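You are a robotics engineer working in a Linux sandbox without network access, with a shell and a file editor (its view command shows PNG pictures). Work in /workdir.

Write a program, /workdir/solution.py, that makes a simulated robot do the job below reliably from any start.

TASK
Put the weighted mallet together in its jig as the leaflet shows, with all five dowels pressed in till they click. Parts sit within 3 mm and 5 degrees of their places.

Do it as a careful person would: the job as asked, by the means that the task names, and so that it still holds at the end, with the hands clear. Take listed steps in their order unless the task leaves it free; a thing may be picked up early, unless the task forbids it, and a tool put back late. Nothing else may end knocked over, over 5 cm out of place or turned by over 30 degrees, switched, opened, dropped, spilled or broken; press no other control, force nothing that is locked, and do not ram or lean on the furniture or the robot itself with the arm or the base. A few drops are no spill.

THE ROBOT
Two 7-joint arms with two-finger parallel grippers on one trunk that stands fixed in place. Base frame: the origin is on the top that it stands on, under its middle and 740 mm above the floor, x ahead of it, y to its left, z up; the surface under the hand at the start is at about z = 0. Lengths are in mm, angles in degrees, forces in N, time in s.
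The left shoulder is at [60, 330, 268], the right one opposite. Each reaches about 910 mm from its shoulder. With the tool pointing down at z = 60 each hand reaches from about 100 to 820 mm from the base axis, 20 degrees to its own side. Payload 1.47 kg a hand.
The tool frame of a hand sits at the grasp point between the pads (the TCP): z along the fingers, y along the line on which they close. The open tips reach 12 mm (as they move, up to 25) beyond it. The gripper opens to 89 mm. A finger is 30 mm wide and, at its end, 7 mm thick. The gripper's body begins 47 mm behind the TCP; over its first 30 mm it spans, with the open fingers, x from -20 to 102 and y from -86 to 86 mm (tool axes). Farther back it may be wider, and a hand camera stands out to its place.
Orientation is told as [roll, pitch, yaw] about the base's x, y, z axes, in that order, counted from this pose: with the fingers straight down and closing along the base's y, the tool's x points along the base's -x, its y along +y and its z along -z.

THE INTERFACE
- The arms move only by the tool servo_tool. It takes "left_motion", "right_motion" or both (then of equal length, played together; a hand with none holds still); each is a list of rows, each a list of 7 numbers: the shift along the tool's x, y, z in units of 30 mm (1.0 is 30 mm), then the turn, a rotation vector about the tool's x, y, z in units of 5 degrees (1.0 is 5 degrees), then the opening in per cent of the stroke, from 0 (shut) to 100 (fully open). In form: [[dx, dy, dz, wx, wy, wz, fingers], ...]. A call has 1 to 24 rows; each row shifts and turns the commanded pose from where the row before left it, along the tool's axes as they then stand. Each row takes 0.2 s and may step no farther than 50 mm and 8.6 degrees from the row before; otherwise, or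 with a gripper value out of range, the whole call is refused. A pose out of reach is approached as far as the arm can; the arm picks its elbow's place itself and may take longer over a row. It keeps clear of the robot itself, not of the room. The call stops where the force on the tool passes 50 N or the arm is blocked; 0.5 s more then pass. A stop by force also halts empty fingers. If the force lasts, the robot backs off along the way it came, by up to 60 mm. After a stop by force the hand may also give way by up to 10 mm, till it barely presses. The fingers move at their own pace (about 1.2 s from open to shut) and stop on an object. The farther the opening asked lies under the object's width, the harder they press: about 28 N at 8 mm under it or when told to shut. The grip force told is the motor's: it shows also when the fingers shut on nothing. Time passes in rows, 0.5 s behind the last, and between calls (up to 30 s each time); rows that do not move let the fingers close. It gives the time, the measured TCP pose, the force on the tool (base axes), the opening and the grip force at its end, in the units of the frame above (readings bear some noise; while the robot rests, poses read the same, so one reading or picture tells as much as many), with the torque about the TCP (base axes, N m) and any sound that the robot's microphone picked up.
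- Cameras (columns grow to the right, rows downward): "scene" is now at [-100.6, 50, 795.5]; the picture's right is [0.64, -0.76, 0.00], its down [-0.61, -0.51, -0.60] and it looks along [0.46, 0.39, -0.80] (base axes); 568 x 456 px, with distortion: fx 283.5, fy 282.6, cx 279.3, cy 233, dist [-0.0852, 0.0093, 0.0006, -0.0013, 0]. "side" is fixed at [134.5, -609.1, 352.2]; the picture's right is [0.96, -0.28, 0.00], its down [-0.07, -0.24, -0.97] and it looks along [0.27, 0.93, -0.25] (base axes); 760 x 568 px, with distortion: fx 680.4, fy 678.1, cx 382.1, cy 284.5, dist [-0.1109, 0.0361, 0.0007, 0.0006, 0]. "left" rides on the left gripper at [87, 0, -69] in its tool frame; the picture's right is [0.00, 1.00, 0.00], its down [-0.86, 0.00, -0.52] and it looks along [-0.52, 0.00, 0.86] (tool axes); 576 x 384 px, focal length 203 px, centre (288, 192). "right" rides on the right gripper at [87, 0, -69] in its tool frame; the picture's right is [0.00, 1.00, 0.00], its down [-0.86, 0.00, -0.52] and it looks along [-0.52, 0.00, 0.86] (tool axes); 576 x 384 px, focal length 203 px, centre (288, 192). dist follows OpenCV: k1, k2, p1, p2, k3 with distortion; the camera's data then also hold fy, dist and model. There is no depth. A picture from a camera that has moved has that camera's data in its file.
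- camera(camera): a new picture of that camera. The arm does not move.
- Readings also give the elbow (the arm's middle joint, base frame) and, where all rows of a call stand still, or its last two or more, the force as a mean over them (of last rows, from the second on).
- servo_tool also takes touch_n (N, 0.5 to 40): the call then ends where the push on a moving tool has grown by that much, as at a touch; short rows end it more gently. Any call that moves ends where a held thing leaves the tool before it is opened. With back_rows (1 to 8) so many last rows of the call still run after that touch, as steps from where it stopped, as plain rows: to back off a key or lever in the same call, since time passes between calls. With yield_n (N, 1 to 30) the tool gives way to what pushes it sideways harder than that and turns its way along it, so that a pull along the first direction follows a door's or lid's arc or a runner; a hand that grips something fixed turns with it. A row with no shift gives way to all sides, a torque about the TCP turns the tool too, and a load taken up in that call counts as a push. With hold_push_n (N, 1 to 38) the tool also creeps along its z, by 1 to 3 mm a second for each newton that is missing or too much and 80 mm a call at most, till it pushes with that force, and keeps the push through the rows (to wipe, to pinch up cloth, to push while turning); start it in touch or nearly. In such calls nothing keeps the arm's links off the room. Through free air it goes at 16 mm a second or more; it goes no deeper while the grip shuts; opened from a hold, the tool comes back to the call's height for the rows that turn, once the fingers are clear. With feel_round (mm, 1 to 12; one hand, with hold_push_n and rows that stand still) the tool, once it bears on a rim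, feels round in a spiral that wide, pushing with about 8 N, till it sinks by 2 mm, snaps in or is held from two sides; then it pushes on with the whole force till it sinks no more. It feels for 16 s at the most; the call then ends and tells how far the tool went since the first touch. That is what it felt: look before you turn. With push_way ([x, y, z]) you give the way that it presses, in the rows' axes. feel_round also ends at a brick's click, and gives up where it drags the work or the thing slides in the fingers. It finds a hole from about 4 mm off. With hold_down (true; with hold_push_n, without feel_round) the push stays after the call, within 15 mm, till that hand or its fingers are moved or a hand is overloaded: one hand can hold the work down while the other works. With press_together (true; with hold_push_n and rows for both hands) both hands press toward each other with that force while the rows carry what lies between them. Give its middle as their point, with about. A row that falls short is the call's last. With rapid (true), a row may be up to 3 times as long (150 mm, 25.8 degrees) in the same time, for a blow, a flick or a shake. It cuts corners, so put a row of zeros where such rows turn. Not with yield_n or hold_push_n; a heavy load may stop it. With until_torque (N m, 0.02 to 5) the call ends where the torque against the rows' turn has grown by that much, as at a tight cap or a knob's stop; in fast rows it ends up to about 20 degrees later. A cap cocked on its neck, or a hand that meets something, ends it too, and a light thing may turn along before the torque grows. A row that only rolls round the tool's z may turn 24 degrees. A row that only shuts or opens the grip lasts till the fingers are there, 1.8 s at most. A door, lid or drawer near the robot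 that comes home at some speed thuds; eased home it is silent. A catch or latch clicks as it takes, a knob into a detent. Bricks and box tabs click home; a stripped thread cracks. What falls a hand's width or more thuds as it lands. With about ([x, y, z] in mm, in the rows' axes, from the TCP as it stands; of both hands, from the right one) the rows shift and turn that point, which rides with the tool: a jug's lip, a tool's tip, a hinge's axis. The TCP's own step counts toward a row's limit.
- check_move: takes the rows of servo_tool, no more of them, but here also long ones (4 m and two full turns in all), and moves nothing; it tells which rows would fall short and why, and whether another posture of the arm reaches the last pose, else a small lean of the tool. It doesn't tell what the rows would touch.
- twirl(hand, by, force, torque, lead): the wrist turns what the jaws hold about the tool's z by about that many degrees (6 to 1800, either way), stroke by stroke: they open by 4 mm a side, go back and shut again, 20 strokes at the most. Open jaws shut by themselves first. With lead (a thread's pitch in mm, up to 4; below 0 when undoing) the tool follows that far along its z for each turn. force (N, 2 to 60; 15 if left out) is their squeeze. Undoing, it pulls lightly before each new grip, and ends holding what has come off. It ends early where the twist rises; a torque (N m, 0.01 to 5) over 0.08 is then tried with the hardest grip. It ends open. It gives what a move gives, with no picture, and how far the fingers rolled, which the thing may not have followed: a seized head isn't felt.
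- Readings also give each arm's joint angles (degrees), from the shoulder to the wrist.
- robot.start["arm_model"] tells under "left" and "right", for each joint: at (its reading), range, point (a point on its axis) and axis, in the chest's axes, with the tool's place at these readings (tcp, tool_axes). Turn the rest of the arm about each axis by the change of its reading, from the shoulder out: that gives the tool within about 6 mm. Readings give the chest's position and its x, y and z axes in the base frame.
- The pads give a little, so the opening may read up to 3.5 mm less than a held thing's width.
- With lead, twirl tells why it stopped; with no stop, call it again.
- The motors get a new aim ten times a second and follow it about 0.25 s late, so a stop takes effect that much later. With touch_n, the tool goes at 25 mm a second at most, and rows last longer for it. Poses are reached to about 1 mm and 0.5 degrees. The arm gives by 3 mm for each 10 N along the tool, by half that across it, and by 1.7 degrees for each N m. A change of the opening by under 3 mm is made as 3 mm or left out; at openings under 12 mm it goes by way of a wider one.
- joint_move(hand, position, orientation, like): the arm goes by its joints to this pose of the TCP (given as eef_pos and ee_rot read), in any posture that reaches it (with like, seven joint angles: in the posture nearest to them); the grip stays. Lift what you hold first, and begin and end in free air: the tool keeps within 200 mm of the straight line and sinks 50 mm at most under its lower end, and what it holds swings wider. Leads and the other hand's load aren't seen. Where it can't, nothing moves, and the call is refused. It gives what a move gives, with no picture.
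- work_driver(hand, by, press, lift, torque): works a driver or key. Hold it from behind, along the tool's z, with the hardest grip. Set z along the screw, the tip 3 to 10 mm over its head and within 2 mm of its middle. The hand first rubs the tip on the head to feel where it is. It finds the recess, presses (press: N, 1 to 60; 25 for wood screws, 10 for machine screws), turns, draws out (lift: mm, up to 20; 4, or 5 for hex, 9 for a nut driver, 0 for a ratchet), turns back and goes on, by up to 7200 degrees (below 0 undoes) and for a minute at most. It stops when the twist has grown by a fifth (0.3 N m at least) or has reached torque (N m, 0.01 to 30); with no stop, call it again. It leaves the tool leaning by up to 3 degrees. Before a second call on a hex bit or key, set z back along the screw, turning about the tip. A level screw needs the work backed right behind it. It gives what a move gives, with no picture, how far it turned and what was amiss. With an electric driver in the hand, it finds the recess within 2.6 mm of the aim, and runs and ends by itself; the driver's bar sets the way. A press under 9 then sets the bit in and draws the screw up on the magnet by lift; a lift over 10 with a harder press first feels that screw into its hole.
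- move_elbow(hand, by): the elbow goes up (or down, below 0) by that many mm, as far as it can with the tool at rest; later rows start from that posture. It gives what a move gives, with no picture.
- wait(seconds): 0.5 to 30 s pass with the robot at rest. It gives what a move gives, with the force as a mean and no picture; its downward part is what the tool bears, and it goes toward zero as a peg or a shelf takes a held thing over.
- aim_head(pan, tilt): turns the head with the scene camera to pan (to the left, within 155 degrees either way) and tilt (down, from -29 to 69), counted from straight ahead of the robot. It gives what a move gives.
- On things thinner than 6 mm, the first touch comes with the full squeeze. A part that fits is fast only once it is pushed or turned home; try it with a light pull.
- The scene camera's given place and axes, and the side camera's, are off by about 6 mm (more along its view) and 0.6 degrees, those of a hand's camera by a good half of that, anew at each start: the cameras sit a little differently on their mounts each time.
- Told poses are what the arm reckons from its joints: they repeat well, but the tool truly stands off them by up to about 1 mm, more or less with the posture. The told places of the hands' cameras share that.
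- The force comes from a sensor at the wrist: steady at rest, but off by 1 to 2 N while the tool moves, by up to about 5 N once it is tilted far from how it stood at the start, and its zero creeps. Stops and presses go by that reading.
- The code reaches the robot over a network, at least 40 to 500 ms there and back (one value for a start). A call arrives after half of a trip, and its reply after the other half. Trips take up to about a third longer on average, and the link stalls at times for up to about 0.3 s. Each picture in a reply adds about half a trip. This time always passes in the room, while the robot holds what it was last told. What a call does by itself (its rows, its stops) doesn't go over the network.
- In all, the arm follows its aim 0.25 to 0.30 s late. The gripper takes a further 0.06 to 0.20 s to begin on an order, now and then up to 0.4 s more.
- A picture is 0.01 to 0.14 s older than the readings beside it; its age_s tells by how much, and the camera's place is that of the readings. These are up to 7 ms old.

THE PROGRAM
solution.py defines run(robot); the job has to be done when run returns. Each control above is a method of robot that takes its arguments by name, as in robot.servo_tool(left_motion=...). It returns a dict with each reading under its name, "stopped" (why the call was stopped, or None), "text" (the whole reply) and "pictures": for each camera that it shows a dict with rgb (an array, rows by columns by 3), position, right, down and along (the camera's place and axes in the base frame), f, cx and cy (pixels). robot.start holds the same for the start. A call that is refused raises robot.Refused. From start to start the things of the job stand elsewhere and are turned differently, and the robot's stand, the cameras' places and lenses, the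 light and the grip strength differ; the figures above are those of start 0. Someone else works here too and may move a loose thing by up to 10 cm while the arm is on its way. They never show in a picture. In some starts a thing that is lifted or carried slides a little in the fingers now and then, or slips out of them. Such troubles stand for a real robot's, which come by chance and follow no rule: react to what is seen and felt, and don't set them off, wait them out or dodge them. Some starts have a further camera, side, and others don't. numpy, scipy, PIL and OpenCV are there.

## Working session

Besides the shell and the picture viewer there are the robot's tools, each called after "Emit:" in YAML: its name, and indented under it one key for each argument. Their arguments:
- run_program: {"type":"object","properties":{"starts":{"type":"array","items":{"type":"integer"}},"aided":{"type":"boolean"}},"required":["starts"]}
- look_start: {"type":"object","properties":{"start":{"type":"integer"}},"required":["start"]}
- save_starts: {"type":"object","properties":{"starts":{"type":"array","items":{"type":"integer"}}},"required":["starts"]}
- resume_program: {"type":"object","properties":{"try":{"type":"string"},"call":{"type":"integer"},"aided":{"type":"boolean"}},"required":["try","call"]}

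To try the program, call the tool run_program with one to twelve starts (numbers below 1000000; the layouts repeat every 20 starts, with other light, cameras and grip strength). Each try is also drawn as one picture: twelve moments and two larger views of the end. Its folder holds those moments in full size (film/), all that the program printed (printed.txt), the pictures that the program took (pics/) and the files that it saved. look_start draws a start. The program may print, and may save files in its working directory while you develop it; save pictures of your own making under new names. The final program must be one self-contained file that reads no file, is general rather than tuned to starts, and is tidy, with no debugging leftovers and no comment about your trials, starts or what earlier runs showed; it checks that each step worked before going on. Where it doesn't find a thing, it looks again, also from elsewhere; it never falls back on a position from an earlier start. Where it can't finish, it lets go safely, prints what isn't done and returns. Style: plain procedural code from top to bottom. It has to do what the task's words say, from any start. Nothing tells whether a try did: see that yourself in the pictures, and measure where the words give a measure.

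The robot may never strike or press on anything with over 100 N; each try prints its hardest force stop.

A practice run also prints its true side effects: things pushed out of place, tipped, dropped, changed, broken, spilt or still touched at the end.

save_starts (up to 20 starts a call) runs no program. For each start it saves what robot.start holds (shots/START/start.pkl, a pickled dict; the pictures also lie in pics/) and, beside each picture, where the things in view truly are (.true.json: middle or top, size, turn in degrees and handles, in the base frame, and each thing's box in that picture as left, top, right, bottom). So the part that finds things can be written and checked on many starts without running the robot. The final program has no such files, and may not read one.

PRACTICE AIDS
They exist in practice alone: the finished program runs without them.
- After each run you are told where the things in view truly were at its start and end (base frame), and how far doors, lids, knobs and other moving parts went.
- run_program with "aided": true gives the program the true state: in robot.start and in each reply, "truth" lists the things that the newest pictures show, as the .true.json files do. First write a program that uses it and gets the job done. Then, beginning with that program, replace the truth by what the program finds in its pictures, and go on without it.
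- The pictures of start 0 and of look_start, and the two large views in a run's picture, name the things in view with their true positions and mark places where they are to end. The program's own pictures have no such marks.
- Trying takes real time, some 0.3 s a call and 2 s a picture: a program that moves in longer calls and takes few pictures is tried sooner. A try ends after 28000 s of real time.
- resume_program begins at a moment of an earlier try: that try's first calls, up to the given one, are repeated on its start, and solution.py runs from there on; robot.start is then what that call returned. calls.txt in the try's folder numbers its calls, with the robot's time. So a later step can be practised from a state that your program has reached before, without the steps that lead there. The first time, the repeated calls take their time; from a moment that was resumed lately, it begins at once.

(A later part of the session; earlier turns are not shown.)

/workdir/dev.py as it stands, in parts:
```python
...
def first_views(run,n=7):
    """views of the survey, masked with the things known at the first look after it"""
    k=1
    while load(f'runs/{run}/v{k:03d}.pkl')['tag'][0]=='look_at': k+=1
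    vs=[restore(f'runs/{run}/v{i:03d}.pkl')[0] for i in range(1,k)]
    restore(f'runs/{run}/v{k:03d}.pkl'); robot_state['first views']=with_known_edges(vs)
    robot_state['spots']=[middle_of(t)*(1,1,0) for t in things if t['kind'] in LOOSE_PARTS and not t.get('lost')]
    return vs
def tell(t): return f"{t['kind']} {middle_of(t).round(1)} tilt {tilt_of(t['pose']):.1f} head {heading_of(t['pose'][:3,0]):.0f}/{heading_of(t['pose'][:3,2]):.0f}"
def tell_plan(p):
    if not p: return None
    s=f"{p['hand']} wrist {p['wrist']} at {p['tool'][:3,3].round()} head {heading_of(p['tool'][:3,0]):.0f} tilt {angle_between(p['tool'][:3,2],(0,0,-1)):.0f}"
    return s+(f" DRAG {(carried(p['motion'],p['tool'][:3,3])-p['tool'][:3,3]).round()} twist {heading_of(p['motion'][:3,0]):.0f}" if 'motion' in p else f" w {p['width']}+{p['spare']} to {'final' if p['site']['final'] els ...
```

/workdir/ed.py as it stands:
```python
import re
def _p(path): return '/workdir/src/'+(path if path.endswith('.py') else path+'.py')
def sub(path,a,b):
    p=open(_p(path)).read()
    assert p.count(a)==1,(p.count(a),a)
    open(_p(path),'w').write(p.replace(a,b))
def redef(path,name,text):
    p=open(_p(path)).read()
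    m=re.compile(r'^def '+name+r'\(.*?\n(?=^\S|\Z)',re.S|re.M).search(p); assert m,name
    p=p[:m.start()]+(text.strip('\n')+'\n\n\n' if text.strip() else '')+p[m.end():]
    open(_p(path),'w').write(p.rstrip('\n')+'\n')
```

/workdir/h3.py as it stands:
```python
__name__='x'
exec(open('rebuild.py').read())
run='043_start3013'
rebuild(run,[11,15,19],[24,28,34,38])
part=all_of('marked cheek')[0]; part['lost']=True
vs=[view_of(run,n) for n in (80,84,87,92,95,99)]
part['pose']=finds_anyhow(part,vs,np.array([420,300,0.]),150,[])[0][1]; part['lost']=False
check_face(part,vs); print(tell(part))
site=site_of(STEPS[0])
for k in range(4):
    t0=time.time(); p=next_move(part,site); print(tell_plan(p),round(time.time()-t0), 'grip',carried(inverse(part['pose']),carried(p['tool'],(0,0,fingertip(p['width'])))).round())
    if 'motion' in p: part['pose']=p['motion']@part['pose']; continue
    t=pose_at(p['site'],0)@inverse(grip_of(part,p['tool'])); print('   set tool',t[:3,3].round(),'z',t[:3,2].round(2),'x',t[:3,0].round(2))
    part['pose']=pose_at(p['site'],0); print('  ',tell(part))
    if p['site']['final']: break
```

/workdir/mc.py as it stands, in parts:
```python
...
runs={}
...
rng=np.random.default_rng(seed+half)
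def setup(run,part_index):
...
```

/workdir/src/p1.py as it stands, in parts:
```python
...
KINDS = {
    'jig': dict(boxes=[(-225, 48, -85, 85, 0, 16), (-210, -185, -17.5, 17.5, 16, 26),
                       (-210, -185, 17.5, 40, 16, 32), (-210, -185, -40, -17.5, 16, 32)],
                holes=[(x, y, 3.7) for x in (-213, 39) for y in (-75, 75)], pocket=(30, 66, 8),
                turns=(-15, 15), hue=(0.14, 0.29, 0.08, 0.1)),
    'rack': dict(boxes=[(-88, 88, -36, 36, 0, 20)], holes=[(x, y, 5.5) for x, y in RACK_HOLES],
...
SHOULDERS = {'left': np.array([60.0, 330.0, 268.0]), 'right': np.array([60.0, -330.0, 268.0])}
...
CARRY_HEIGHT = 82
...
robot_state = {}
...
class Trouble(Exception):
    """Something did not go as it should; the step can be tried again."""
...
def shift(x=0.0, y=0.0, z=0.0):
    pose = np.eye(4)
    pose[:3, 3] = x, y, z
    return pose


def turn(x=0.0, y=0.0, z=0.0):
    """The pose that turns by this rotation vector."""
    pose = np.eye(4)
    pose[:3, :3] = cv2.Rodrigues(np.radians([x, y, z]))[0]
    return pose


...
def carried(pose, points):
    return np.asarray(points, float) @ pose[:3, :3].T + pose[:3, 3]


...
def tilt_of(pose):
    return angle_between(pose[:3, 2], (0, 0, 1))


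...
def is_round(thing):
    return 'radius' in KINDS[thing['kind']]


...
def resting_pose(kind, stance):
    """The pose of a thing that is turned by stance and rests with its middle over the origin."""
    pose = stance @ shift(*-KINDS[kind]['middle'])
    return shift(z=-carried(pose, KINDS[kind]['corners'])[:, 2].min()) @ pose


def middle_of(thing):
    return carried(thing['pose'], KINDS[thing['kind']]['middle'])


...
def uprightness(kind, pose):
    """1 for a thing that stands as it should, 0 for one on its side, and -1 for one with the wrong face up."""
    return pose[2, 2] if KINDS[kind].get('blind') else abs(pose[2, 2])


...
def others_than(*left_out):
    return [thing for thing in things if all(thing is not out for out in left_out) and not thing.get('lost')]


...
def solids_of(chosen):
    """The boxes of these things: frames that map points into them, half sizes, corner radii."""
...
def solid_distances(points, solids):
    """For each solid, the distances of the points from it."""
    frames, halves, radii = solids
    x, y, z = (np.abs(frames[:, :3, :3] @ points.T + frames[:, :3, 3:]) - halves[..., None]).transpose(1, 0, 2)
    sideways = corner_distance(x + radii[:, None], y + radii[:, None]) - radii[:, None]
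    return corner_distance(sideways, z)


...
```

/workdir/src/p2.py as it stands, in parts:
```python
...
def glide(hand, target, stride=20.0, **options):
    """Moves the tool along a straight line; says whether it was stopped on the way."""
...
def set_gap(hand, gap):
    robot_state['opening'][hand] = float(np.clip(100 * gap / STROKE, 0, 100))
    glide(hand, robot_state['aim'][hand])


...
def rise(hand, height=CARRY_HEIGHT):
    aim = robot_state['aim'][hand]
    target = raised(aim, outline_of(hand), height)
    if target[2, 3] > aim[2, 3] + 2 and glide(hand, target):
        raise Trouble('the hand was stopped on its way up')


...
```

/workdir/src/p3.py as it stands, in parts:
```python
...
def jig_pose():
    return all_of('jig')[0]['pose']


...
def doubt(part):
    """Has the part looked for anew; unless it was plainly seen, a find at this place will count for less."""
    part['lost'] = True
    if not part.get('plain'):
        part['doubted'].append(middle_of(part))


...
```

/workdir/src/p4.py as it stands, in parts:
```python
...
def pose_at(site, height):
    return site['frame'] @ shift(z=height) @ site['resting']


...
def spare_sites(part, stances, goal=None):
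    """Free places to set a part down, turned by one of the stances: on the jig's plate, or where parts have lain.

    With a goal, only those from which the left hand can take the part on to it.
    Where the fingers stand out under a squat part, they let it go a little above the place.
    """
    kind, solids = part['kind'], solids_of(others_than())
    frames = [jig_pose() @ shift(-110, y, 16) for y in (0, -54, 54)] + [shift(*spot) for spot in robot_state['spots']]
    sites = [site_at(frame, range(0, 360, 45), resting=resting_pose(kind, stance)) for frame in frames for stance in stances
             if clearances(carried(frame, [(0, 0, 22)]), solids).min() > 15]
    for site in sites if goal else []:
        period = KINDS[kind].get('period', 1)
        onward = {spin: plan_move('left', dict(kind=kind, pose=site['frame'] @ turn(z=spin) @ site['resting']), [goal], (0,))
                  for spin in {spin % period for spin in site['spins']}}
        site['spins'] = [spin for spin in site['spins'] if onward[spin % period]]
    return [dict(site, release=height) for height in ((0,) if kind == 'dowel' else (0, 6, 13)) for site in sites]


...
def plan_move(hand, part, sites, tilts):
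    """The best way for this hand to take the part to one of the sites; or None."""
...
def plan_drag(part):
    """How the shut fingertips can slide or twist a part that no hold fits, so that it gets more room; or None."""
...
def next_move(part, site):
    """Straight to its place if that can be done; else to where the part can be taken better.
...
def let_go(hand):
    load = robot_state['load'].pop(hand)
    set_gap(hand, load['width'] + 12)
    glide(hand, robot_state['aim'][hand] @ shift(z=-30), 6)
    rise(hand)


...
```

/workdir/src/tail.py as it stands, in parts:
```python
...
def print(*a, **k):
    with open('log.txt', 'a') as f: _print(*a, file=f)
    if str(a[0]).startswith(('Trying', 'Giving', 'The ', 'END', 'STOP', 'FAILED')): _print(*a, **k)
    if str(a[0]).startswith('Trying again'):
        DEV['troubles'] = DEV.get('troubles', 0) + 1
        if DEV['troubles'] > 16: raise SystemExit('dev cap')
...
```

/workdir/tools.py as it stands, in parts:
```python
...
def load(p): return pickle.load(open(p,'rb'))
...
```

```bash
cd /workdir && python - <<'E'
from ed import *
sub('p4',"""    return [dict(site, release=height) for height in ((0,) if kind == 'dowel' else (0, 6, 13)) for site in sites]
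""","""    squat = [site for site in sites if kind != 'dowel' and carried(site['resting'], KINDS[kind]['middle'])[2] < 40]
    return sites + [dict(site, release=height) for height in (6, 13) for site in squat]
""")
sub('p4',"""    glide(hand, robot_state['aim'][hand] @ shift(z=-30), 6)
    rise(hand)
""","""    glide(hand, robot_state['aim'][hand] @ shift(z=-30), 6)
    rise(hand, max(CARRY_HEIGHT, top + 8))
""")
sub('p4',"""    load = robot_state['load'].pop(hand)
    set_gap(hand, load['width'] + 12)
""","""    load = robot_state['load'].pop(hand)
    top = carried(load['thing']['pose'], KINDS[load['thing']['kind']]['corners'])[:, 2].max()
    set_gap(hand, load['width'] + 12)
""")
E
python h3.py | tail -9
cat > mc3.py <<'E'
import sys
_a=sys.argv
__name__='x'
exec(open('mc.py').read())
def play(part,site):
    story=[]
    for k in range(6):
        t0=time.time()
        try: p=next_move(part,site)
        except Trouble: return False,story
        story.append(tell_plan(p)+f' t{time.time()-t0:.0f}')
        if 'motion' in p: part['pose']=p['motion']@part['pose']; continue
        if p['site']['final']: return True,story
        pose=pose_at(p['site'],0)
        if 10<tilt_of(p['site']['resting'])<80: pose=p['site']['frame']
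        part['pose']=pose
    return False,story
for lay in sorted(runs)[half::2]:
    first_views(runs[lay]); i=[i for i,t in enumerate(things) if t['kind']=='marked cheek'][0]
    part,site=setup(runs[lay],i); m0=middle_of(part); sol=solids_of(others_than(part)); n=0
    while n<N:
        s=rng.uniform(-0.1,1); xy=m0[:2]*(1-s)+s*jig_pose()[:2,3]+rng.normal(0,45,2)
        st=[turn(x=180),turn(x=180),turn(y=90)][n%3]
        for z in (0,16):
            pose=shift(*xy,z)@turn(z=rng.uniform(0,360))@resting_pose('marked cheek',st)
            skin=carried(pose,KINDS['marked cheek']['skin'])
            ok=solid_distances(skin+(0,0,2),sol).min()>1 and (z==0 or solid_distances(np.array([[*xy,14.]]),sol).min()<0)
            if ok: break
        if not ok: continue
        n+=1; part.update(pose=pose,failed=[],refused=[],doubted=[],lost=False); d=tell(part)
        ok,story=play(part,site)
        print('OK  ' if ok else 'FAIL',lay,d,len(story),' | '.join(story),flush=True)
E
(OMP_NUM_THREADS=1 timeout 560 python mc3.py 0 3 1 > mc3_0.txt 2>&1 &  OMP_NUM_THREADS=1 timeout 560 python mc3.py 1 3 1 > mc3_1.txt 2>&1; wait); cat mc3_?.txt | sed 's/left wrist /L/g; s/marked cheek //; s/release /r/g; s/stance /s/g' | cut -c1-330
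```

```text
left wrist 1 at [427. 304.  34.] head -13 tilt 45 w 58.0+5 to [304. 100.  16.] release 0.0 stance 90 2 grip [ 0. 11. -1.]
   set tool [286.  82.  85.] z [ 0.5   0.5  -0.71] x [-0.5  -0.5  -0.71]
   marked cheek [303.6  99.9  81. ] tilt 90.0 head -45/45
left wrist 0 at [310. 107. 144.] head 45 tilt 45 w 58.0+12 to [304.  46.  16.] release 13 stance 0 6 grip [  0. -48.   4.]
   set tool [348.  90.  35.] z [-0.5  -0.5  -0.71] x [-0.5  -0.5   0.71]
   marked cheek [303.5  45.9  25. ] tilt 0.0 head 135/0
left wrist 0 at [304.  46.  43.] head 45 tilt 0 w 58.0+12 to final release 4 stance 0 0 grip [-0.  0.  6.]
   set tool [414. 100.  35.] z [ 0.  0. -1.] x [0. 1. 0.]
   marked cheek [413.6  99.6  17. ] tilt 0.0 head 180/0
OK   0 [408.  291.6  25. ] tilt 180.0 head 109/19 3 L0 at [412. 293.  45.] head 19 tilt 45 w 58.0+11 to [355. 196.  16.] r0.0 s90 t0 | L0 at [358. 199. 144.] head 45 tilt 45 w 58.0+12 to [354. 304.  16.] r6 s0 t2 | L0 at [354. 304.  43.] head -90 tilt 0 w 58.0+12 to final r4 s0 t0
OK   0 [374.8 309.1  25. ] tilt 180.0 head 69/-21 3 L0 at [379. 308.  45.] head 159 tilt 45 w 58.0+11 to [354. 250.  16.] r0.0 s90 t0 | L1 at [346. 250. 144.] head -180 tilt 35 w 58.0+12 to [354. 304.  16.] r13 s0 t16 | L0 at [354. 304.  43.] head 45 tilt 0 w 58.0+12 to final r4 s0 t0
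OK   0 [114.3 568.   29. ] tilt 90.0 head -44/-44 2 L0 at [ 84. 537.  55.] head 46 tilt 0 w 18.0+12 to [354. 250.  16.] r0.0 s38 t7 | L0 at [354. 250.  43.] head 0 tilt 0 w 58.0+12 to final r4 s0 t0
OK   2 [412.2 376.9  25. ] tilt 180.0 head -70/-160 3 L0 at [416. 378.  45.] head 20 tilt 45 w 58.0+11 to [355. 296.  16.] r0.0 s90 t0 | L0 at [358. 300. 144.] head 45 tilt 45 w 58.0+12 to [355. 404.  16.] r13 s0 t2 | L0 at [355. 404.  43.] head 90 tilt 0 w 58.0+12 to final r4 s0 t0
OK   2 [402.  418.3  25. ] tilt 180.0 head 76/-14 3 L0 at [406. 417.  45.] head 166 tilt 45 w 58.0+11 to [355. 350.  16.] r0.0 s90 t0 | L-1 at [346. 350. 144.] head 180 tilt 35 w 58.0+12 to [355. 296.  16.] r13 s0 t13 | L0 at [355. 296.  43.] head 90 tilt 0 w 58.0+12 to final r4 s0 t0
OK   2 [441.3 429.8  45. ] tilt 90.0 head 135/135 2 L0 at [441. 430.  71.] head 45 tilt 0 w 18.0+12 to [355. 350.  16.] r0.0 s38 t57 | L0 at [355. 350.  43.] head -0 tilt 0 w 58.0+12 to final r4 s0 t0
OK   4 [426. 194.  25.] tilt 180.0 head -132/138 3 L0 at [429. 191.  45.] head 138 tilt 45 w 58.0+11 to [355. 150.  16.] r0.0 s90 t0 | L0 at [346. 150. 144.] head 180 tilt 35 w 58.0+12 to [355.  96.  16.] r13 s0 t6 | L0 at [355.  96.  43.] head 45 tilt 0 w 58.0+12 to final r4 s0 t0
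OK   4 [415.9 167.8  25. ] tilt 180.0 head -112/158 3 L0 at [412. 169.  45.] head -22 tilt 45 w 58.0+11 to [355.  96.  16.] r0.0 s90 t0 | L0 at [345.  96. 144.] head -0 tilt 45 w 58.0+12 to [355. 150.  16.] r13 s0 t1 | L0 at [355. 150.  43.] head 90 tilt 0 w 58.0+12 to final r4 s0 t0
OK   4 [245.9 414.7  29. ] tilt 90.0 head 106/106 2 L0 at [248. 415.  58.] head 16 tilt 15 w 18.0+12 to [355. 150.  16.] r0.0 s38 t10 | L0 at [355. 150.  43.] head -0 tilt 0 w 58.0+12 to final r4 s0 t0
OK   6 [378.3 363.   25. ] tilt 180.0 head -57/-147 3 L0 at [382. 365.  45.] head -147 tilt 45 w 58.0+11 to [354. 404.  16.] r0.0 s90 t0 | L-1 at [346. 404. 144.] head -180 tilt 35 w 58.0+12 to [355. 350.  16.] r13 s0 t15 | L0 at [355. 350.  43.] head -90 tilt 0 w 58.0+12 to final r4 s0 t0
OK   6 [365.7 392.4  25. ] tilt 180.0 head 137/47 3 L0 at [369. 396.  45.] head 47 tilt 45 w 58.0+11 to [355. 296.  16.] r0.0 s90 t0 | L0 at [358. 299. 144.] head 45 tilt 45 w 58.0+12 to [354. 404.  16.] r0.0 s0 t1 | L0 at [354. 404.  43.] head -90 tilt 0 w 58.0+12 to final r4 s0 t0
OK   6 [154.9 476.   29. ] tilt 90.0 head 80/80 2 L-1 at [155. 476.  55.] head -10 tilt 0 w 18.0+12 to [355. 350.  16.] r0.0 s38 t25 | L0 at [355. 350.  43.] head 45 tilt 0 w 58.0+12 to final r4 s0 t0
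OK   8 [328.3 332.8  25. ] tilt 180.0 head 90/0 3 L0 at [333. 333.  45.] head -180 tilt 45 w 58.0+11 to [355. 250.  16.] r0.0 s90 t0 | L-1 at [346. 250. 144.] head 180 tilt 45 w 58.0+12 to [355. 196.  16.] r13 s0 t12 | L0 at [355. 196.  43.] head 45 tilt 0 w 58.0+12 to final r4 s0 t0
OK   8 [325.3 320.6  25. ] tilt 180.0 head -155/115 3 L0 at [323. 324.  45.] head -65 tilt 45 w 58.0+11 to [355. 196.  16.] r0.0 s90 t0 | L0 at [351. 196. 144.] head 180 tilt 35 w 58.0+12 to [356. 304.  16.] r0.0 s0 t9 | L0 at [356. 304.  43.] head 90 tilt 0 w 58.0+12 to final r4 s0 t0
OK   8 [176. 443.  29.] tilt 90.0 head -176/-176 2 L1 at [176. 443.  55.] head -86 tilt 0 w 18.0+12 to [355. 250.  16.] r0.0 s38 t11 | L0 at [355. 250.  43.] head -45 tilt 0 w 58.0+12 to final r4 s0 t0
OK   10 [229.5 428.4   9. ] tilt 180.0 head 48/-42 3 L0 at [233. 426.  29.] head 138 tilt 45 w 58.0+11 to [355. 150.  16.] r0.0 s90 t0 | L0 at [346. 150. 144.] head 180 tilt 35 w 58.0+12 to [355. 204.  16.] r13 s0 t9 | L0 at [355. 204.  43.] head -45 tilt 0 w 58.0+12 to final r4 s0 t0
FAIL 10 [141.  419.6   9. ] tilt 180.0 head -167/103 1 L0 at [149. 415.  45.] head -30 tilt 50 DRAG [13. 22.  0.] twist 0 t3
OK   10 [258.6 354.   29. ] tilt 90.0 head -73/-73 2 L0 at [279. 360.  55.] head 17 tilt 0 w 18.0+12 to [355. 150.  16.] r0.0 s38 t18 | L0 at [355. 150.  43.] head -0 tilt 0 w 58.0+12 to final r4 s0 t0
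OK   12 [216.2 564.4   9. ] tilt 180.0 head -126/144 3 L0 at [220. 562.  29.] head 144 tilt 45 w 58.0+11 to [355. 250.  16.] r0.0 s90 t0 | L-1 at [345. 250. 144.] head -180 tilt 45 w 58.0+12 to [355. 196.  16.] r13 s0 t7 | L0 at [355. 196.  43.] head 45 tilt 0 w 58.0+12 to final r4 s0 t0
OK   12 [153.  510.5   9. ] tilt 180.0 head -89/-179 3 L0 at [149. 510.  29.] head 1 tilt 45 w 58.0+11 to [355. 250.  16.] r0.0 s90 t0 | L-1 at [345. 250. 144.] head -180 tilt 45 w 58.0+12 to [355. 196.  16.] r13 s0 t7 | L0 at [355. 196.  43.] head 45 tilt 0 w 58.0+12 to final r4 s0 t0
OK   12 [302.  464.2  29. ] tilt 90.0 head 122/122 2 L0 at [302. 464.  55.] head 32 tilt 0 w 18.0+12 to [355. 250.  16.] r0.0 s38 t18 | L0 at [355. 250.  43.] head 0 tilt 0 w 58.0+12 to final r4 s0 t0
OK   14 [400.6 180.6  25. ] tilt 180.0 head -136/134 3 L0 at [404. 178.  45.] head -46 tilt 45 w 58.0+11 to [355. 146.  16.] r0.0 s90 t0 | L0 at [358. 149. 144.] head 45 tilt 45 w 58.0+12 to [355. 254.  16.] r0.0 s0 t6 | L0 at [355. 254.  43.] head 90 tilt 0 w 58.0+12 to final r4 s0 t0
OK   14 [371.2 265.8  25. ] tilt 180.0 head -30/-120 3 L0 at [369. 262.  45.] head 60 tilt 45 w 58.0+11 to [355. 146.  16.] r0.0 s90 t0 | L0 at [351. 146. 144.] head 180 tilt 45 w 58.0+12 to [355. 254.  16.] r0.0 s0 t5 | L0 at [355. 254.  43.] head 90 tilt 0 w 58.0+12 to final r4 s0 t0
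OK   14 [319.2 243.2  45. ] tilt 90.0 head 24/24 2 L0 at [319. 243.  71.] head -66 tilt 0 w 18.0+12 to [355. 146.  16.] r0.0 s38 t22 | L0 at [355. 146.  43.] head 45 tilt 0 w 58.0+12 to final r4 s0 t0
OK   16 [214.2 429.6   9. ] tilt 180.0 head -162/108 3 L0 at [216. 425.  29.] head 108 tilt 45 w 58.0+11 to [355. 150.  16.] r0.0 s90 t0 | L0 at [346. 150. 144.] head -180 tilt 35 w 58.0+12 to [355.  96.  16.] r13 s0 t14 | L0 at [355.  96.  43.] head 45 tilt 0 w 58.0+12 to final r4 s0 t0
OK   16 [322.4 232.4  25. ] tilt 180.0 head 50/-40 3 L0 at [326. 230.  45.] head 140 tilt 45 w 58.0+11 to [355. 150.  16.] r0.0 s90 t0 | L0 at [346. 150. 144.] head -180 tilt 35 w 58.0+12 to [355.  96.  16.] r13 s0 t15 | L0 at [355.  96.  43.] head 45 tilt 0 w 58.0+12 to final r4 s0 t0
OK   16 [458.9  79.3  45. ] tilt 90.0 head -130/-130 2 L0 at [459.  79.  71.] head -40 tilt 0 w 18.0+12 to [355. 150.  16.] r0.0 s38 t70 | L0 at [355. 150.  43.] head 0 tilt 0 w 58.0+12 to final r4 s0 t0
OK   18 [ 96.2 127.6   9. ] tilt 180.0 head 98/8 3 L0 at [100. 128.  29.] head -172 tilt 45 w 58.0+11 to [355. 100.  16.] r0.0 s90 t0 | L0 at [346. 100. 144.] head 0 tilt 45 w 58.0+12 to [355. 154.  16.] r13 s0 t8 | L0 at [355. 154.  43.] head 45 tilt 0 w 58.0+12 to final r4 s0 t0
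OK   18 [378.5 133.4  25. ] tilt 180.0 head 64/-26 3 L0 at [375. 135.  45.] head -26 tilt 45 w 58.0+11 to [355.  46.  16.] r0.0 s90 t0 | L0 at [351.  46. 144.] head 0 tilt 45 w 58.0+12 to [355. 154.  16.] r6 s0 t9 | L0 at [355. 154.  43.] head -90 tilt 0 w 58.0+12 to final r4 s0 t0
OK   18 [174.8 167.4  29. ] tilt 90.0 head 13/13 2 L0 at [175. 165.  58.] head -77 tilt 15 w 18.0+12 to [355. 100.  16.] r0.0 s38 t19 | L0 at [355. 100.  43.] head 0 tilt 0 w 58.0+12 to final r4 s0 t0
OK   1 [322.4 360.7   9. ] tilt 180.0 head -81/-171 3 L0 at [327. 361.  29.] head -171 tilt 45 w 58.0+11 to [354. 150.  16.] r0.0 s90 t0 | L0 at [346. 150. 144.] head 180 tilt 35 w 58.0+12 to [354.  96.  16.] r13 s0 t7 | L0 at [354.  96.  43.] head 45 tilt 0 w 58.0+12 to final r4 s0 t0
OK   1 [289.8 374.    9. ] tilt 180.0 head -37/-127 3 L0 at [292. 377.  32.] head 53 tilt 35 w 58.0+12 to [354. 150.  16.] r0.0 s90 t1 | L0 at [361. 157. 144.] head 45 tilt 45 w 58.0+12 to [354.  96.  16.] r13 s0 t8 | L0 at [354.  96.  43.] head 45 tilt 0 w 58.0+12 to final r4 s0 t0
OK   1 [293.4 356.7  29. ] tilt 90.0 head 65/65 2 L0 at [293. 357.  55.] head -25 tilt 0 w 18.0+12 to [354. 150.  16.] r0.0 s38 t32 | L0 at [354. 150.  43.] head -0 tilt 0 w 58.0+12 to final r4 s0 t0
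OK   3 [137.3 561.2   9. ] tilt 180.0 head -179/91 3 L0 at [137. 566.  29.] head -89 tilt 45 w 58.0+11 to [306. 401.  16.] r0.0 s90 t0 | L-1 at [297. 401. 144.] head 180 tilt 35 w 58.0+12 to [305. 347.  16.] r13 s0 t16 | L0 at [305. 347.  43.] head 90 tilt 0 w 58.0+12 to final r4 s0 t0
OK   3 [168.4 577.6   9. ] tilt 180.0 head 5/-85 3 L0 at [168. 582.  29.] head -85 tilt 45 w 58.0+11 to [306. 401.  16.] r0.0 s90 t0 | L-1 at [297. 401. 144.] head 180 tilt 35 w 58.0+12 to [305. 347.  16.] r13 s0 t14 | L0 at [305. 347.  43.] head 90 tilt 0 w 58.0+12 to final r4 s0 t0
OK   3 [372.4 467.7  45. ] tilt 90.0 head 140/140 2 L0 at [372. 468.  71.] head 50 tilt 0 w 18.0+12 to [306. 401.  16.] r0.0 s38 t15 | L0 at [306. 401.  43.] head -0 tilt 0 w 58.0+12 to final r4 s0 t0
OK   5 [159. 413.   9.] tilt 180.0 head -119/151 3 L0 at [163. 411.  29.] head 151 tilt 45 w 58.0+11 to [305. 100.  16.] r0.0 s90 t0 | L0 at [305. 100. 139.] head 0 tilt 0 w 58.0+12 to [305.  46.  16.] r0.0 s38 t27 | L0 at [305.  46.  43.] head 0 tilt 0 w 58.0+12 to final r4 s0 t0
OK   5 [215.2 344.8   9. ] tilt 180.0 head 74/-16 3 L0 at [219. 344.  34.] head -16 tilt 45 w 58.0+12 to [305. 100.  16.] r0.0 s90 t0 | L0 at [305. 104. 144.] head -90 tilt 45 w 58.0+12 to [305. 154.  16.] r13 s0 t9 | L0 at [305. 154.  43.] head -90 tilt 0 w 58.0+12 to final r4 s0 t0
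OK   5 [232.  329.5  29. ] tilt 90.0 head 42/42 2 L0 at [234. 328.  58.] head -48 tilt 15 w 18.0+12 to [305. 100.  16.] r0.0 s38 t13 | L0 at [305. 100.  43.] head 0 tilt 0 w 58.0+12 to final r4 s0 t0
OK   7 [375.4 369.2  25. ] tilt 180.0 head -134/136 3 L0 at [372. 372.  45.] head -44 tilt 45 w 58.0+11 to [355. 296.  16.] r0.0 s90 t0 | L-1 at [347. 296. 144.] head -180 tilt 35 w 58.0+12 to [355. 350.  16.] r13 s0 t15 | L0 at [355. 350.  43.] head -90 tilt 0 w 58.0+12 to final r4 s0 t0
OK   7 [190.  535.9   9. ] tilt 180.0 head 106/16 3 L0 at [194. 537.  29.] head -164 tilt 45 w 58.0+11 to [355. 350.  16.] r0.0 s90 t0 | L1 at [345. 350. 142.] head 0 tilt 55 w 58.0+12 to [355. 296.  16.] r13 s0 t10 | L0 at [355. 296.  43.] head 45 tilt 0 w 58.0+12 to final r4 s0 t0
OK   7 [294.4 432.2  45. ] tilt 90.0 head -116/-116 2 L0 at [294. 432.  71.] head -26 tilt 0 w 18.0+12 to [355. 350.  16.] r0.0 s38 t24 | L0 at [355. 350.  43.] head 0 tilt 0 w 58.0+12 to final r4 s0 t0
OK   9 [357.  294.1  25. ] tilt 180.0 head 40/-50 3 L0 at [360. 291.  45.] head 130 tilt 45 w 58.0+11 to [355. 196.  16.] r0.0 s90 t0 | L1 at [346. 196. 144.] head -180 tilt 35 w 58.0+12 to [354. 250.  16.] r13 s0 t14 | L0 at [354. 250.  43.] head -90 tilt 0 w 58.0+12 to final r4 s0 t0
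OK   9 [282.4 488.5   9. ] tilt 180.0 head 15/-75 3 L0 at [284. 484.  29.] head 105 tilt 45 w 58.0+11 to [354. 250.  16.] r0.0 s90 t0 | L-1 at [345. 250. 144.] head -180 tilt 45 w 58.0+12 to [355. 196.  16.] r13 s0 t7 | L0 at [355. 196.  43.] head 45 tilt 0 w 58.0+12 to final r4 s0 t0
OK   9 [203.6 467.3  29. ] tilt 90.0 head -136/-136 2 L0 at [205. 465.  58.] head -46 tilt 15 w 18.0+12 to [354. 250.  16.] r0.0 s38 t18 | L0 at [354. 250.  43.] head 0 tilt 0 w 58.0+12 to final r4 s0 t0
OK   11 [234.3 598.5   9. ] tilt 180.0 head 110/20 3 L0 at [238. 600.  29.] head -160 tilt 45 w 58.0+11 to [355. 350.  16.] r0.0 s90 t0 | L-1 at [346. 350. 144.] head -180 tilt 35 w 58.0+12 to [354. 404.  16.] r13 s0 t15 | L0 at [354. 404.  43.] head -45 tilt 0 w 58.0+12 to final r4 s0 t0
OK   11 [326.4 404.5  25. ] tilt 180.0 head 65/-25 3 L0 at [330. 403.  45.] head 155 tilt 45 w 58.0+11 to [355. 296.  16.] r0.0 s90 t0 | L-1 at [346. 296. 144.] head -180 tilt 35 w 58.0+12 to [355. 350.  16.] r13 s0 t15 | L0 at [355. 350.  43.] head -90 tilt 0 w 58.0+12 to final r4 s0 t0
OK   11 [419.3 390.   45. ] tilt 90.0 head -88/-88 2 L0 at [419. 390.  71.] head 2 tilt 0 w 18.0+12 to [355. 350.  16.] r0.0 s38 t43 | L0 at [355. 350.  43.] head 0 tilt 0 w 58.0+12 to final r4 s0 t0
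OK   13 [315.1  93.5  25. ] tilt 180.0 head 18/-72 3 L0 at [316.  89.  45.] head 108 tilt 45 w 58.0+11 to [248. 365.   0.] r0.0 s90 t0 | L0 at [248. 365. 127.] head 45 tilt 0 w 18.0+12 to [306. 100.  16.] r0.0 s38 t14 | L0 at [306. 100.  43.] head 90 tilt 0 w 58.0+12 to final r4 s0 t0
OK   13 [330.8 307.8   9. ] tilt 180.0 head 80/-10 3 L0 at [314. 311.  34.] head -10 tilt 45 w 58.0+11 to [306. 100.  16.] r0.0 s90 t2 | L0 at [306. 105. 144.] head 90 tilt 45 w 58.0+12 to [306. 154.  16.] r13 s0 t6 | L0 at [306. 154.  43.] head 90 tilt 0 w 58.0+12 to final r4 s0 t0
OK   13 [380.3 325.1  29. ] tilt 90.0 head -113/-113 2 L0 at [380. 325.  55.] head -23 tilt 0 w 18.0+12 to [306. 100.  16.] r0.0 s38 t22 | L0 at [306. 100.  43.] head -45 tilt 0 w 58.0+12 to final r4 s0 t0
OK   15 [322.   98.4  25. ] tilt 180.0 head 20/-70 3 L0 at [323.  94.  45.] head 110 tilt 45 w 58.0+11 to [233. 378.   0.] r0.0 s90 t0 | L0 at [233. 378. 127.] head 45 tilt 0 w 18.0+12 to [304. 100.  16.] r0.0 s38 t13 | L0 at [304. 100.  43.] head -90 tilt 0 w 58.0+12 to final r4 s0 t0
OK   15 [260.7 408.5   9. ] tilt 180.0 head 80/-10 4 L0 at [261. 409.  42.] head -40 tilt 0 DRAG [0. 0. 0.] twist -60 t3 | L0 at [262. 404.  29.] head 110 tilt 45 w 58.0+11 to [304. 100.  16.] r0.0 s90 t0 | L0 at [304. 100. 139.] head 0 tilt 0 w 58.0+12 to [305.  46.  16.] r0.0 s38 t27 | L0 at [305.  46.  43.] head 0 tilt 0 w 58
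OK   15 [286.   62.4  45. ] tilt 90.0 head 135/135 2 L0 at [286.  62.  71.] head 45 tilt 0 w 18.0+12 to [305.  46.  16.] r0.0 s38 t23 | L0 at [305.  46.  43.] head 45 tilt 0 w 58.0+12 to final r4 s0 t0
OK   17 [388.3  99.8  25. ] tilt 180.0 head 70/-20 3 L0 at [384. 101.  45.] head -20 tilt 45 w 58.0+11 to [355.  45.  16.] r0.0 s90 t0 | L0 at [346.  45. 144.] head 0 tilt 45 w 58.0+12 to [355.  99.  16.] r13 s0 t6 | L0 at [355.  99.  43.] head -90 tilt 0 w 58.0+12 to final r4 s0 t0
OK   17 [403.   41.3  25. ] tilt 180.0 head 98/8 3 L0 at [407.  42.  45.] head 8 tilt 45 w 58.0+11 to [355.  99.  16.] r0.0 s90 t0 | L0 at [362. 106. 144.] head 45 tilt 45 w 58.0+12 to [355.  45.  16.] r13 s0 t6 | L0 at [355.  45.  43.] head 45 tilt 0 w 58.0+12 to final r4 s0 t0
OK   17 [274.4 318.4  29. ] tilt 90.0 head -63/-63 2 L0 at [274. 318.  55.] head 27 tilt 0 w 18.0+12 to [355.  99.  16.] r0.0 s38 t18 | L0 at [355.  99.  43.] head -45 tilt 0 w 58.0+12 to final r4 s0 t0
FAIL 19 [196.2 492.7   9. ] tilt 180.0 head -58/-148 1 L1 at [193. 498.  46.] head -60 tilt 20 DRAG [-22. -13.   0.] twist 0 t6
OK   19 [146.3 447.4   9. ] tilt 180.0 head 14/-76 3 L0 at [151. 430.  29.] head -76 tilt 35 w 58.0+11 to [355. 201.  16.] r0.0 s90 t0 | L1 at [341. 201. 144.] head -180 tilt 35 w 58.0+12 to [355. 255.  16.] r13 s0 t23 | L0 at [355. 255.  43.] head 45 tilt 0 w 58.0+12 to final r4 s0 t0
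OK   19 [135.3 497.4  29. ] tilt 90.0 head 64/64 2 L0 at [140. 495.  59.] head -26 tilt 30 w 18.0+12 to [355. 201.  16.] r0.0 s38 t9 | L0 at [355. 201.  43.] head 0 tilt 0 w 58.0+12 to final r4 s0 t0
```

```bash
cd /workdir && python - <<'E'
from ed import *
redef('p4','next_move','''
def ways_round(part, site):
    """Where a part may be set down on the way to its site, and at what tilts to hold it for that; the best first.

    One with the wrong face up is stood on its end with its faces to the sides, to be laid down from there.
    """
    up, steep = uprightness(part['kind'], part['pose']), (45, -45, 35, -35, 55, -55)
    if up > 0.8:
        return [(spare_sites(part, [shift()], site), (0, 12, -12, 25, -25, 40, -40))]
    if up < -0.5:
        on_end = [dict(site, spins=(0, 180)) for site in spare_sites(part, [turn(x=90), turn(x=-90)])]
        return [(on_end, steep), (spare_sites(part, [turn(x=180)]), (0, 12, -12, 25, -25))]
    across = np.array((1, 0, 0) if abs(part['pose'][2, 1]) > 0.7 and not is_round(part) else (0, 1, 0))
    toppled = [turn(*across * lean) for lean in ((90, -90) if is_round(part) else (38, -38))]
    return [(spare_sites(part, [shift()], site), steep), (spare_sites(part, toppled), (0, 15, -15, 30, -30))]


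def next_move(part, site):
    """Straight to its place if that can be done; else to where the part can be taken better."""
    hands = [hand for hand in SHOULDERS if part['refused'].count(hand) < 3]
    direct = 'left' in hands and uprightness(part['kind'], part['pose']) > 0.8
    plan = plan_move('left', part, [site], (0, 10, -10)) if direct else None
    for hand, (stopovers, tilts) in itertools.product(hands, [] if plan else ways_round(part, site)):
        plan = plan or plan_move(hand, part, stopovers, tilts)
    plan = plan or plan_drag(part)
    if not plan:
        part.update(failed=[], refused=[])
        doubt(part)
        raise Trouble(f"there is no way to take hold of the {part['kind']}")
    return plan
''')
E
sed -i 's/st=\[turn(x=180),turn(x=180),turn(y=90)\]\[n%3\]/st=turn(x=180)/' mc3.py
(OMP_NUM_THREADS=1 timeout 560 python mc3.py 0 3 1 > mc3_0.txt 2>&1 &  OMP_NUM_THREADS=1 timeout 560 python mc3.py 1 3 1 > mc3_1.txt 2>&1; wait); cat mc3_?.txt | sed 's/left wrist /L/g; s/marked cheek //; s/release /r/g; s/stance /s/g; s/ w 58.0+/ +/g; s/tilt 180.0 //; s/| L0 at [^|]*final.*//; s/\. */ /g' | cut -c1-300
```

```text
OK   0 [408 291 6  25 ] head 109/19 3 L0 at [412 293 45 ] head 19 tilt 45 +11 to [355 196 16 ] r0 0 s90 t0 | L0 at [355 200 144 ] head -90 tilt 45 +12 to [354 304 16 ] r6 s0 t2 
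OK   0 [374 8 309 1  25 ] head 69/-21 3 L0 at [379 308 45 ] head 159 tilt 45 +11 to [354 250 16 ] r0 0 s90 t0 | L0 at [354 245 144 ] head -90 tilt 45 +12 to [354 304 16 ] r6 s0 t6 
OK   0 [114 3 568 9 ] head -44/-134 4 L0 at [ 85 538 27 ] head -134 tilt 12 +12 to [354 250 16 ] r0 0 s180 t3 | L0 at [359 250 45 ] head 0 tilt 45 +11 to [355 196 16 ] r0 0 s90 t0 | L0 at [355 200 144 ] head -90 tilt 45 +12 to [354 304 16 ] r6 s0 t1 
OK   2 [412 2 376 9  25 ] head -70/-160 3 L0 at [416 378 45 ] head 20 tilt 45 +11 to [355 296 16 ] r0 0 s90 t0 | L0 at [355 301 144 ] head 90 tilt 45 +12 to [355 404 16 ] r13 s0 t1 
OK   2 [402 418 3  25 ] head 76/-14 3 L0 at [406 417 45 ] head 166 tilt 45 +11 to [355 350 16 ] r0 0 s90 t0 | L0 at [355 346 144 ] head -90 tilt 45 +12 to [355 404 16 ] r13 s0 t5 
OK   2 [441 3 429 8  25 ] head 135/45 3 L0 at [444 433 45 ] head 45 tilt 45 +12 to [355 350 16 ] r0 0 s90 t0 | L0 at [355 355 144 ] head 90 tilt 45 +12 to [355 404 16 ] r13 s0 t5 
OK   4 [426 194 25 ] head -132/138 3 L0 at [429 191 45 ] head 138 tilt 45 +11 to [355 150 16 ] r0 0 s90 t0 | L0 at [355 140 144 ] head -90 tilt 45 +12 to [355 96 16 ] r13 s0 t6 
OK   4 [415 9 167 8  25 ] head -112/158 3 L0 at [412 169 45 ] head -22 tilt 45 +11 to [355 96 16 ] r0 0 s90 t0 | L0 at [355 86 144 ] head 90 tilt 45 +12 to [355 150 16 ] r13 s0 t2 
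OK   4 [245 9 414 7   9 ] head 106/16 3 L0 at [250 416 29 ] head -164 tilt 45 +11 to [355 150 16 ] r0 0 s90 t0 | L0 at [355 140 144 ] head -90 tilt 45 +12 to [355 96 16 ] r13 s0 t7 
OK   6 [378 3 363 25 ] head -57/-147 3 L0 at [382 365 45 ] head -147 tilt 45 +11 to [354 404 16 ] r0 0 s90 t0 | L0 at [354 395 144 ] head -90 tilt 45 +12 to [355 350 16 ] r13 s0 t2 
OK   6 [365 7 392 4  25 ] head 137/47 3 L0 at [369 396 45 ] head 47 tilt 45 +11 to [355 296 16 ] r0 0 s90 t0 | L0 at [355 300 144 ] head 90 tilt 45 +12 to [354 404 16 ] r0 0 s0 t1 
OK   6 [154 9 476 9 ] head 80/-10 3 L0 at [151 477 29 ] head -10 tilt 45 +11 to [355 350 16 ] r0 0 s90 t0 | L0 at [355 346 144 ] head -90 tilt 45 +12 to [354 404 16 ] r0 0 s0 t6 
OK   8 [328 3 332 8  25 ] head 90/0 3 L0 at [333 333 45 ] head -180 tilt 45 +11 to [355 250 16 ] r0 0 s90 t0 | L0 at [355 246 144 ] head -90 tilt 45 +12 to [356 304 16 ] r0 0 s0 t9 
OK   8 [325 3 320 6  25 ] head -155/115 3 L0 at [323 324 45 ] head -65 tilt 45 +11 to [355 196 16 ] r0 0 s90 t0 | L0 at [355 192 144 ] head -90 tilt 45 +12 to [356 304 16 ] r0 0 s0 t9 
OK   8 [176 443 9 ] head -176/94 3 L0 at [176 447 29 ] head -86 tilt 35 +11 to [355 250 16 ] r0 0 s90 t0 | L0 at [355 246 144 ] head -90 tilt 45 +12 to [356 304 16 ] r0 0 s0 t9 
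OK   10 [229 5 428 4   9 ] head 48/-42 3 L0 at [233 426 29 ] head 138 tilt 45 +11 to [355 150 16 ] r0 0 s90 t0 | L0 at [355 141 144 ] head -90 tilt 45 +12 to [355 204 16 ] r13 s0 t6 
OK   10 [141 419 6   9 ] head -167/103 4 L1 at [131 460 27 ] head -77 tilt 12 +12 to [355 150 16 ] r0 0 s180 t1 | L0 at [359 150 45 ] head -0 tilt 45 +11 to [355 96 16 ] r0 0 s90 t0 | L0 at [355 106 144 ] head 90 tilt 45 +12 to [355 150 16 ] r13 s0 t5 
OK   10 [129 464 5   9 ] head 95/5 4 L1 at [125 469 46 ] head -45 tilt 20 DRAG [ 56 -57 0 ] twist 0 t6 | L0 at [190 408 34 ] head 5 tilt 45 +12 to [355 150 16 ] r0 0 s90 t0 | L0 at [355 160 144 ] head 90 tilt 45 +12 to [355 204 16 ] r13 s0 t8 
OK   12 [216 2 564 4   9 ] head -126/144 3 L0 at [220 562 29 ] head 144 tilt 45 +11 to [355 250 16 ] r0 0 s90 t0 | L0 at [355 246 144 ] head -90 tilt 45 +12 to [355 304 16 ] r13 s0 t4 
OK   12 [153 510 5   9 ] head -89/-179 3 L0 at [149 510 29 ] head 1 tilt 45 +11 to [355 250 16 ] r0 0 s90 t0 | L0 at [355 246 144 ] head -90 tilt 45 +12 to [355 304 16 ] r13 s0 t3 
OK   12 [302 464 2   9 ] head 122/32 3 L0 at [306 467 29 ] head -148 tilt 45 +11 to [355 250 16 ] r0 0 s90 t0 | L0 at [355 246 144 ] head -90 tilt 45 +12 to [355 304 16 ] r13 s0 t3 
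OK   14 [400 6 180 6  25 ] head -136/134 3 L0 at [404 178 45 ] head -46 tilt 45 +11 to [355 146 16 ] r0 0 s90 t0 | L0 at [355 150 144 ] head 90 tilt 45 +12 to [355 254 16 ] r0 0 s0 t6 
OK   14 [371 2 265 8  25 ] head -30/-120 3 L0 at [369 262 45 ] head 60 tilt 45 +11 to [355 146 16 ] r0 0 s90 t0 | L0 at [355 142 144 ] head -90 tilt 45 +12 to [355 254 16 ] r0 0 s0 t6 
OK   14 [319 2 243 2  25 ] head 24/-66 3 L0 at [330 220 45 ] head 114 tilt 45 +11 to [355 146 16 ] r0 0 s90 t0 | L0 at [355 142 144 ] head -90 tilt 45 +12 to [355 254 16 ] r0 0 s0 t6 
OK   16 [214 2 429 6   9 ] head -162/108 3 L0 at [216 425 29 ] head 108 tilt 45 +11 to [355 150 16 ] r0 0 s90 t0 | L0 at [355 145 144 ] head -90 tilt 45 +12 to [355 204 16 ] r0 0 s0 t11 
OK   16 [322 4 232 4  25 ] head 50/-40 3 L0 at [326 230 45 ] head 140 tilt 45 +11 to [355 150 16 ] r0 0 s90 t0 | L0 at [355 145 144 ] head -90 tilt 45 +12 to [355 204 16 ] r0 0 s0 t9 
OK   16 [458 9  79 3  25 ] head -130/140 3 L0 at [456 82 45 ] head -40 tilt 45 +12 to [355 150 16 ] r0 0 s90 t0 | L0 at [355 145 144 ] head -90 tilt 45 +12 to [355 204 16 ] r0 0 s0 t8 
OK   18 [ 96 2 127 6   9 ] head 98/8 3 L0 at [100 128 29 ] head -172 tilt 45 +11 to [355 100 16 ] r0 0 s90 t0 | L0 at [355 96 144 ] head -90 tilt 45 +12 to [355 154 16 ] r0 0 s0 t9 
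OK   18 [378 5 133 4  25 ] head 64/-26 3 L0 at [375 135 45 ] head -26 tilt 45 +11 to [355 46 16 ] r0 0 s90 t0 | L0 at [355 50 144 ] head -90 tilt 45 +12 to [355 154 16 ] r6 s0 t9 
OK   18 [174 8 167 4   9 ] head 13/-77 3 L0 at [176 163 34 ] head -77 tilt 45 +12 to [355 100 16 ] r0 0 s90 t0 | L0 at [355 104 144 ] head -90 tilt 45 +12 to [355 154 16 ] r6 s0 t8 
OK   1 [322 4 360 7   9 ] head -81/-171 3 L0 at [327 361 29 ] head -171 tilt 45 +11 to [354 150 16 ] r0 0 s90 t0 | L0 at [354 141 144 ] head -90 tilt 45 +12 to [354 96 16 ] r13 s0 t9 
OK   1 [289 8 374 9 ] head -37/-127 3 L0 at [292 377 32 ] head 53 tilt 35 +12 to [354 150 16 ] r0 0 s90 t1 | L0 at [354 160 144 ] head 90 tilt 45 +12 to [354 96 16 ] r13 s0 t8 
OK   1 [293 4 356 7   9 ] head 65/-25 3 L0 at [297 355 29 ] head 155 tilt 45 +11 to [354 150 16 ] r0 0 s90 t0 | L0 at [354 141 144 ] head -90 tilt 45 +12 to [354 96 16 ] r13 s0 t7 
OK   3 [137 3 561 2   9 ] head -179/91 3 L0 at [137 566 29 ] head -89 tilt 45 +11 to [306 401 16 ] r0 0 s90 t0 | L0 at [306 396 144 ] head -90 tilt 45 +12 to [306 455 16 ] r0 0 s0 t6 
OK   3 [168 4 577 6   9 ] head 5/-85 3 L0 at [168 582 29 ] head -85 tilt 45 +11 to [306 401 16 ] r0 0 s90 t0 | L0 at [306 396 144 ] head -90 tilt 45 +12 to [306 455 16 ] r0 0 s0 t5 
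OK   3 [ 81 626 4   9 ] head -119/151 3 L0 at [ 77 629 29 ] head -29 tilt 45 +11 to [306 401 16 ] r0 0 s90 t0 | L0 at [306 396 144 ] head -90 tilt 45 +12 to [306 455 16 ] r0 0 s0 t5 
OK   5 [215 2 344 8   9 ] head 74/-16 3 L0 at [219 344 34 ] head -16 tilt 45 +12 to [305 100 16 ] r0 0 s90 t0 | L0 at [305 104 144 ] head -90 tilt 45 +12 to [305 154 16 ] r13 s0 t11 
OK   5 [397 1  15 7  25 ] head 96/6 3 L0 at [393 15 48 ] head 6 tilt 45 +8 to [305 46 16 ] r0 0 s90 t0 | L0 at [305 55 144 ] head 90 tilt 35 +12 to [305 100 16 ] r13 s0 t15 
OK   5 [292 4 343 2   9 ] head -126/144 3 L0 at [296 341 29 ] head 144 tilt 45 +11 to [305 46 16 ] r0 0 s90 t0 | L0 at [305 55 144 ] head 90 tilt 35 +12 to [305 100 16 ] r13 s0 t17 
OK   7 [ 78 8 492 9   9 ] head 5/-85 3 L0 at [ 78 497 29 ] head -85 tilt 45 +11 to [355 350 16 ] r0 0 s90 t0 | L0 at [355 346 144 ] head -90 tilt 45 +12 to [355 404 16 ] r0 0 s0 t6 
OK   7 [457 9 424 6  25 ] head -103/167 3 L0 at [462 424 45 ] head 167 tilt 45 +12 to [355 350 16 ] r0 0 s90 t0 | L0 at [355 346 144 ] head -90 tilt 45 +12 to [355 404 16 ] r0 0 s0 t7 
OK   7 [204 3 538 1   9 ] head 15/-75 3 L0 at [203 542 29 ] head -75 tilt 45 +11 to [355 350 16 ] r0 0 s90 t0 | L0 at [355 346 144 ] head -90 tilt 45 +12 to [355 404 16 ] r0 0 s0 t7 
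OK   9 [203 6 467 3   9 ] head -136/134 3 L0 at [207 464 29 ] head 134 tilt 45 +11 to [354 250 16 ] r0 0 s90 t0 | L0 at [354 241 144 ] head -90 tilt 45 +12 to [355 196 16 ] r13 s0 t9 
OK   9 [280 7 482 3   9 ] head 110/20 3 L0 at [285 484 29 ] head -160 tilt 45 +11 to [354 250 16 ] r0 0 s90 t0 | L0 at [354 241 144 ] head -90 tilt 45 +12 to [355 196 16 ] r13 s0 t6 
OK   9 [342 8 298 9  25 ] head 65/-25 3 L0 at [347 297 45 ] head -25 tilt 45 +11 to [355 196 16 ] r0 0 s90 t0 | L0 at [355 206 144 ] head -90 tilt 45 +12 to [354 250 16 ] r13 s0 t2 
OK   11 [419 3 390 25 ] head -88/-178 3 L0 at [424 390 45 ] head 2 tilt 45 +11 to [355 296 16 ] r0 0 s90 t0 | L0 at [355 300 144 ] head -90 tilt 45 +12 to [354 404 16 ] r6 s0 t1 
OK   11 [334 1 341 9  25 ] head 18/-72 4 L0 at [334 342 40 ] head -72 tilt 0 +12 to [174 608 0 ] r0 0 s180 t14 | L0 at [170 608 29 ] head -0 tilt 45 +11 to [355 350 16 ] r0 0 s90 t0 | L0 at [355 345 144 ] head -90 tilt 45 +12 to [354 404 16 ] r0 0 s0 t5 
OK   11 [210 5 613 9 ] head 155/65 3 L0 at [218 629 29 ] head 65 tilt 35 +11 to [355 350 16 ] r0 0 s90 t1 | L0 at [355 345 144 ] head -90 tilt 45 +12 to [354 404 16 ] r0 0 s0 t6 
OK   13 [301 1 373 8   9 ] head -102/168 3 L0 at [305 373 29 ] head 168 tilt 45 +11 to [306 46 16 ] r0 0 s90 t0 | L0 at [306 51 144 ] head 90 tilt 45 +12 to [306 154 16 ] r13 s0 t7 
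OK   13 [274 6 396 4   9 ] head 80/-10 3 L0 at [279 396 29 ] head 170 tilt 45 +11 to [306 46 16 ] r0 0 s90 t0 | L0 at [306 51 144 ] head 90 tilt 45 +12 to [306 154 16 ] r13 s0 t7 
OK   13 [290 2  59 4  25 ] head 135/45 3 L0 at [287 56 45 ] head 45 tilt 45 +11 to [306 154 16 ] r0 0 s90 t0 | L0 at [306 145 144 ] head 90 tilt 45 +12 to [306 100 16 ] r13 s0 t7 
OK   15 [337 9 101 25 ] head 70/-20 3 L0 at [342 100 45 ] head 160 tilt 45 +11 to [305 46 16 ] r0 0 s90 t0 | L0 at [305 54 144 ] head 90 tilt 35 +12 to [304 100 16 ] r13 s0 t14 
OK   15 [241 8 357 4   9 ] head 62/-28 3 L0 at [246 355 29 ] head 152 tilt 45 +11 to [305 46 16 ] r0 0 s90 t0 | L0 at [305 54 144 ] head 90 tilt 35 +12 to [304 100 16 ] r13 s0 t11 
OK   15 [281 4 344 3   9 ] head -172/98 3 L0 at [282 340 29 ] head 98 tilt 45 +11 to [305 46 16 ] r0 0 s90 t0 | L0 at [305 54 144 ] head 90 tilt 35 +12 to [304 100 16 ] r13 s0 t12 
OK   17 [403 41 3  25 ] head 98/8 3 L0 at [407 42 45 ] head 8 tilt 45 +11 to [355 99 16 ] r0 0 s90 t0 | L0 at [355 109 144 ] head 90 tilt 45 +12 to [355 45 16 ] r13 s0 t6 
OK   17 [274 4 318 4   9 ] head -63/-153 3 L0 at [278 320 29 ] head -153 tilt 45 +11 to [355 99 16 ] r0 0 s90 t0 | L0 at [355 90 144 ] head -90 tilt 45 +12 to [355 45 16 ] r13 s0 t6 
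OK   17 [232 8 384 4   9 ] head 163/73 3 L1 at [232 380 29 ] head 73 tilt 45 +11 to [355 153 16 ] r0 0 s90 t1 | L0 at [355 163 144 ] head -90 tilt 45 +12 to [355 99 16 ] r13 s0 t5 
OK   19 [146 3 447 4   9 ] head 14/-76 3 L0 at [151 430 29 ] head -76 tilt 35 +11 to [355 201 16 ] r0 0 s90 t0 | L0 at [355 196 144 ] head -90 tilt 45 +12 to [355 255 16 ] r0 0 s0 t9 
OK   19 [135 3 497 4   9 ] head 64/-26 3 L0 at [139 495 29 ] head 154 tilt 45 +11 to [355 201 16 ] r0 0 s90 t0 | L0 at [355 196 144 ] head -90 tilt 45 +12 to [355 255 16 ] r0 0 s0 t12 
OK   19 [212 5 490 9   9 ] head -105/165 3 L0 at [217 490 29 ] head 165 tilt 45 +11 to [355 201 16 ] r0 0 s90 t0 | L0 at [355 196 144 ] head -90 tilt 45 +12 to [355 255 16 ] r0 0 s0 t11 
```

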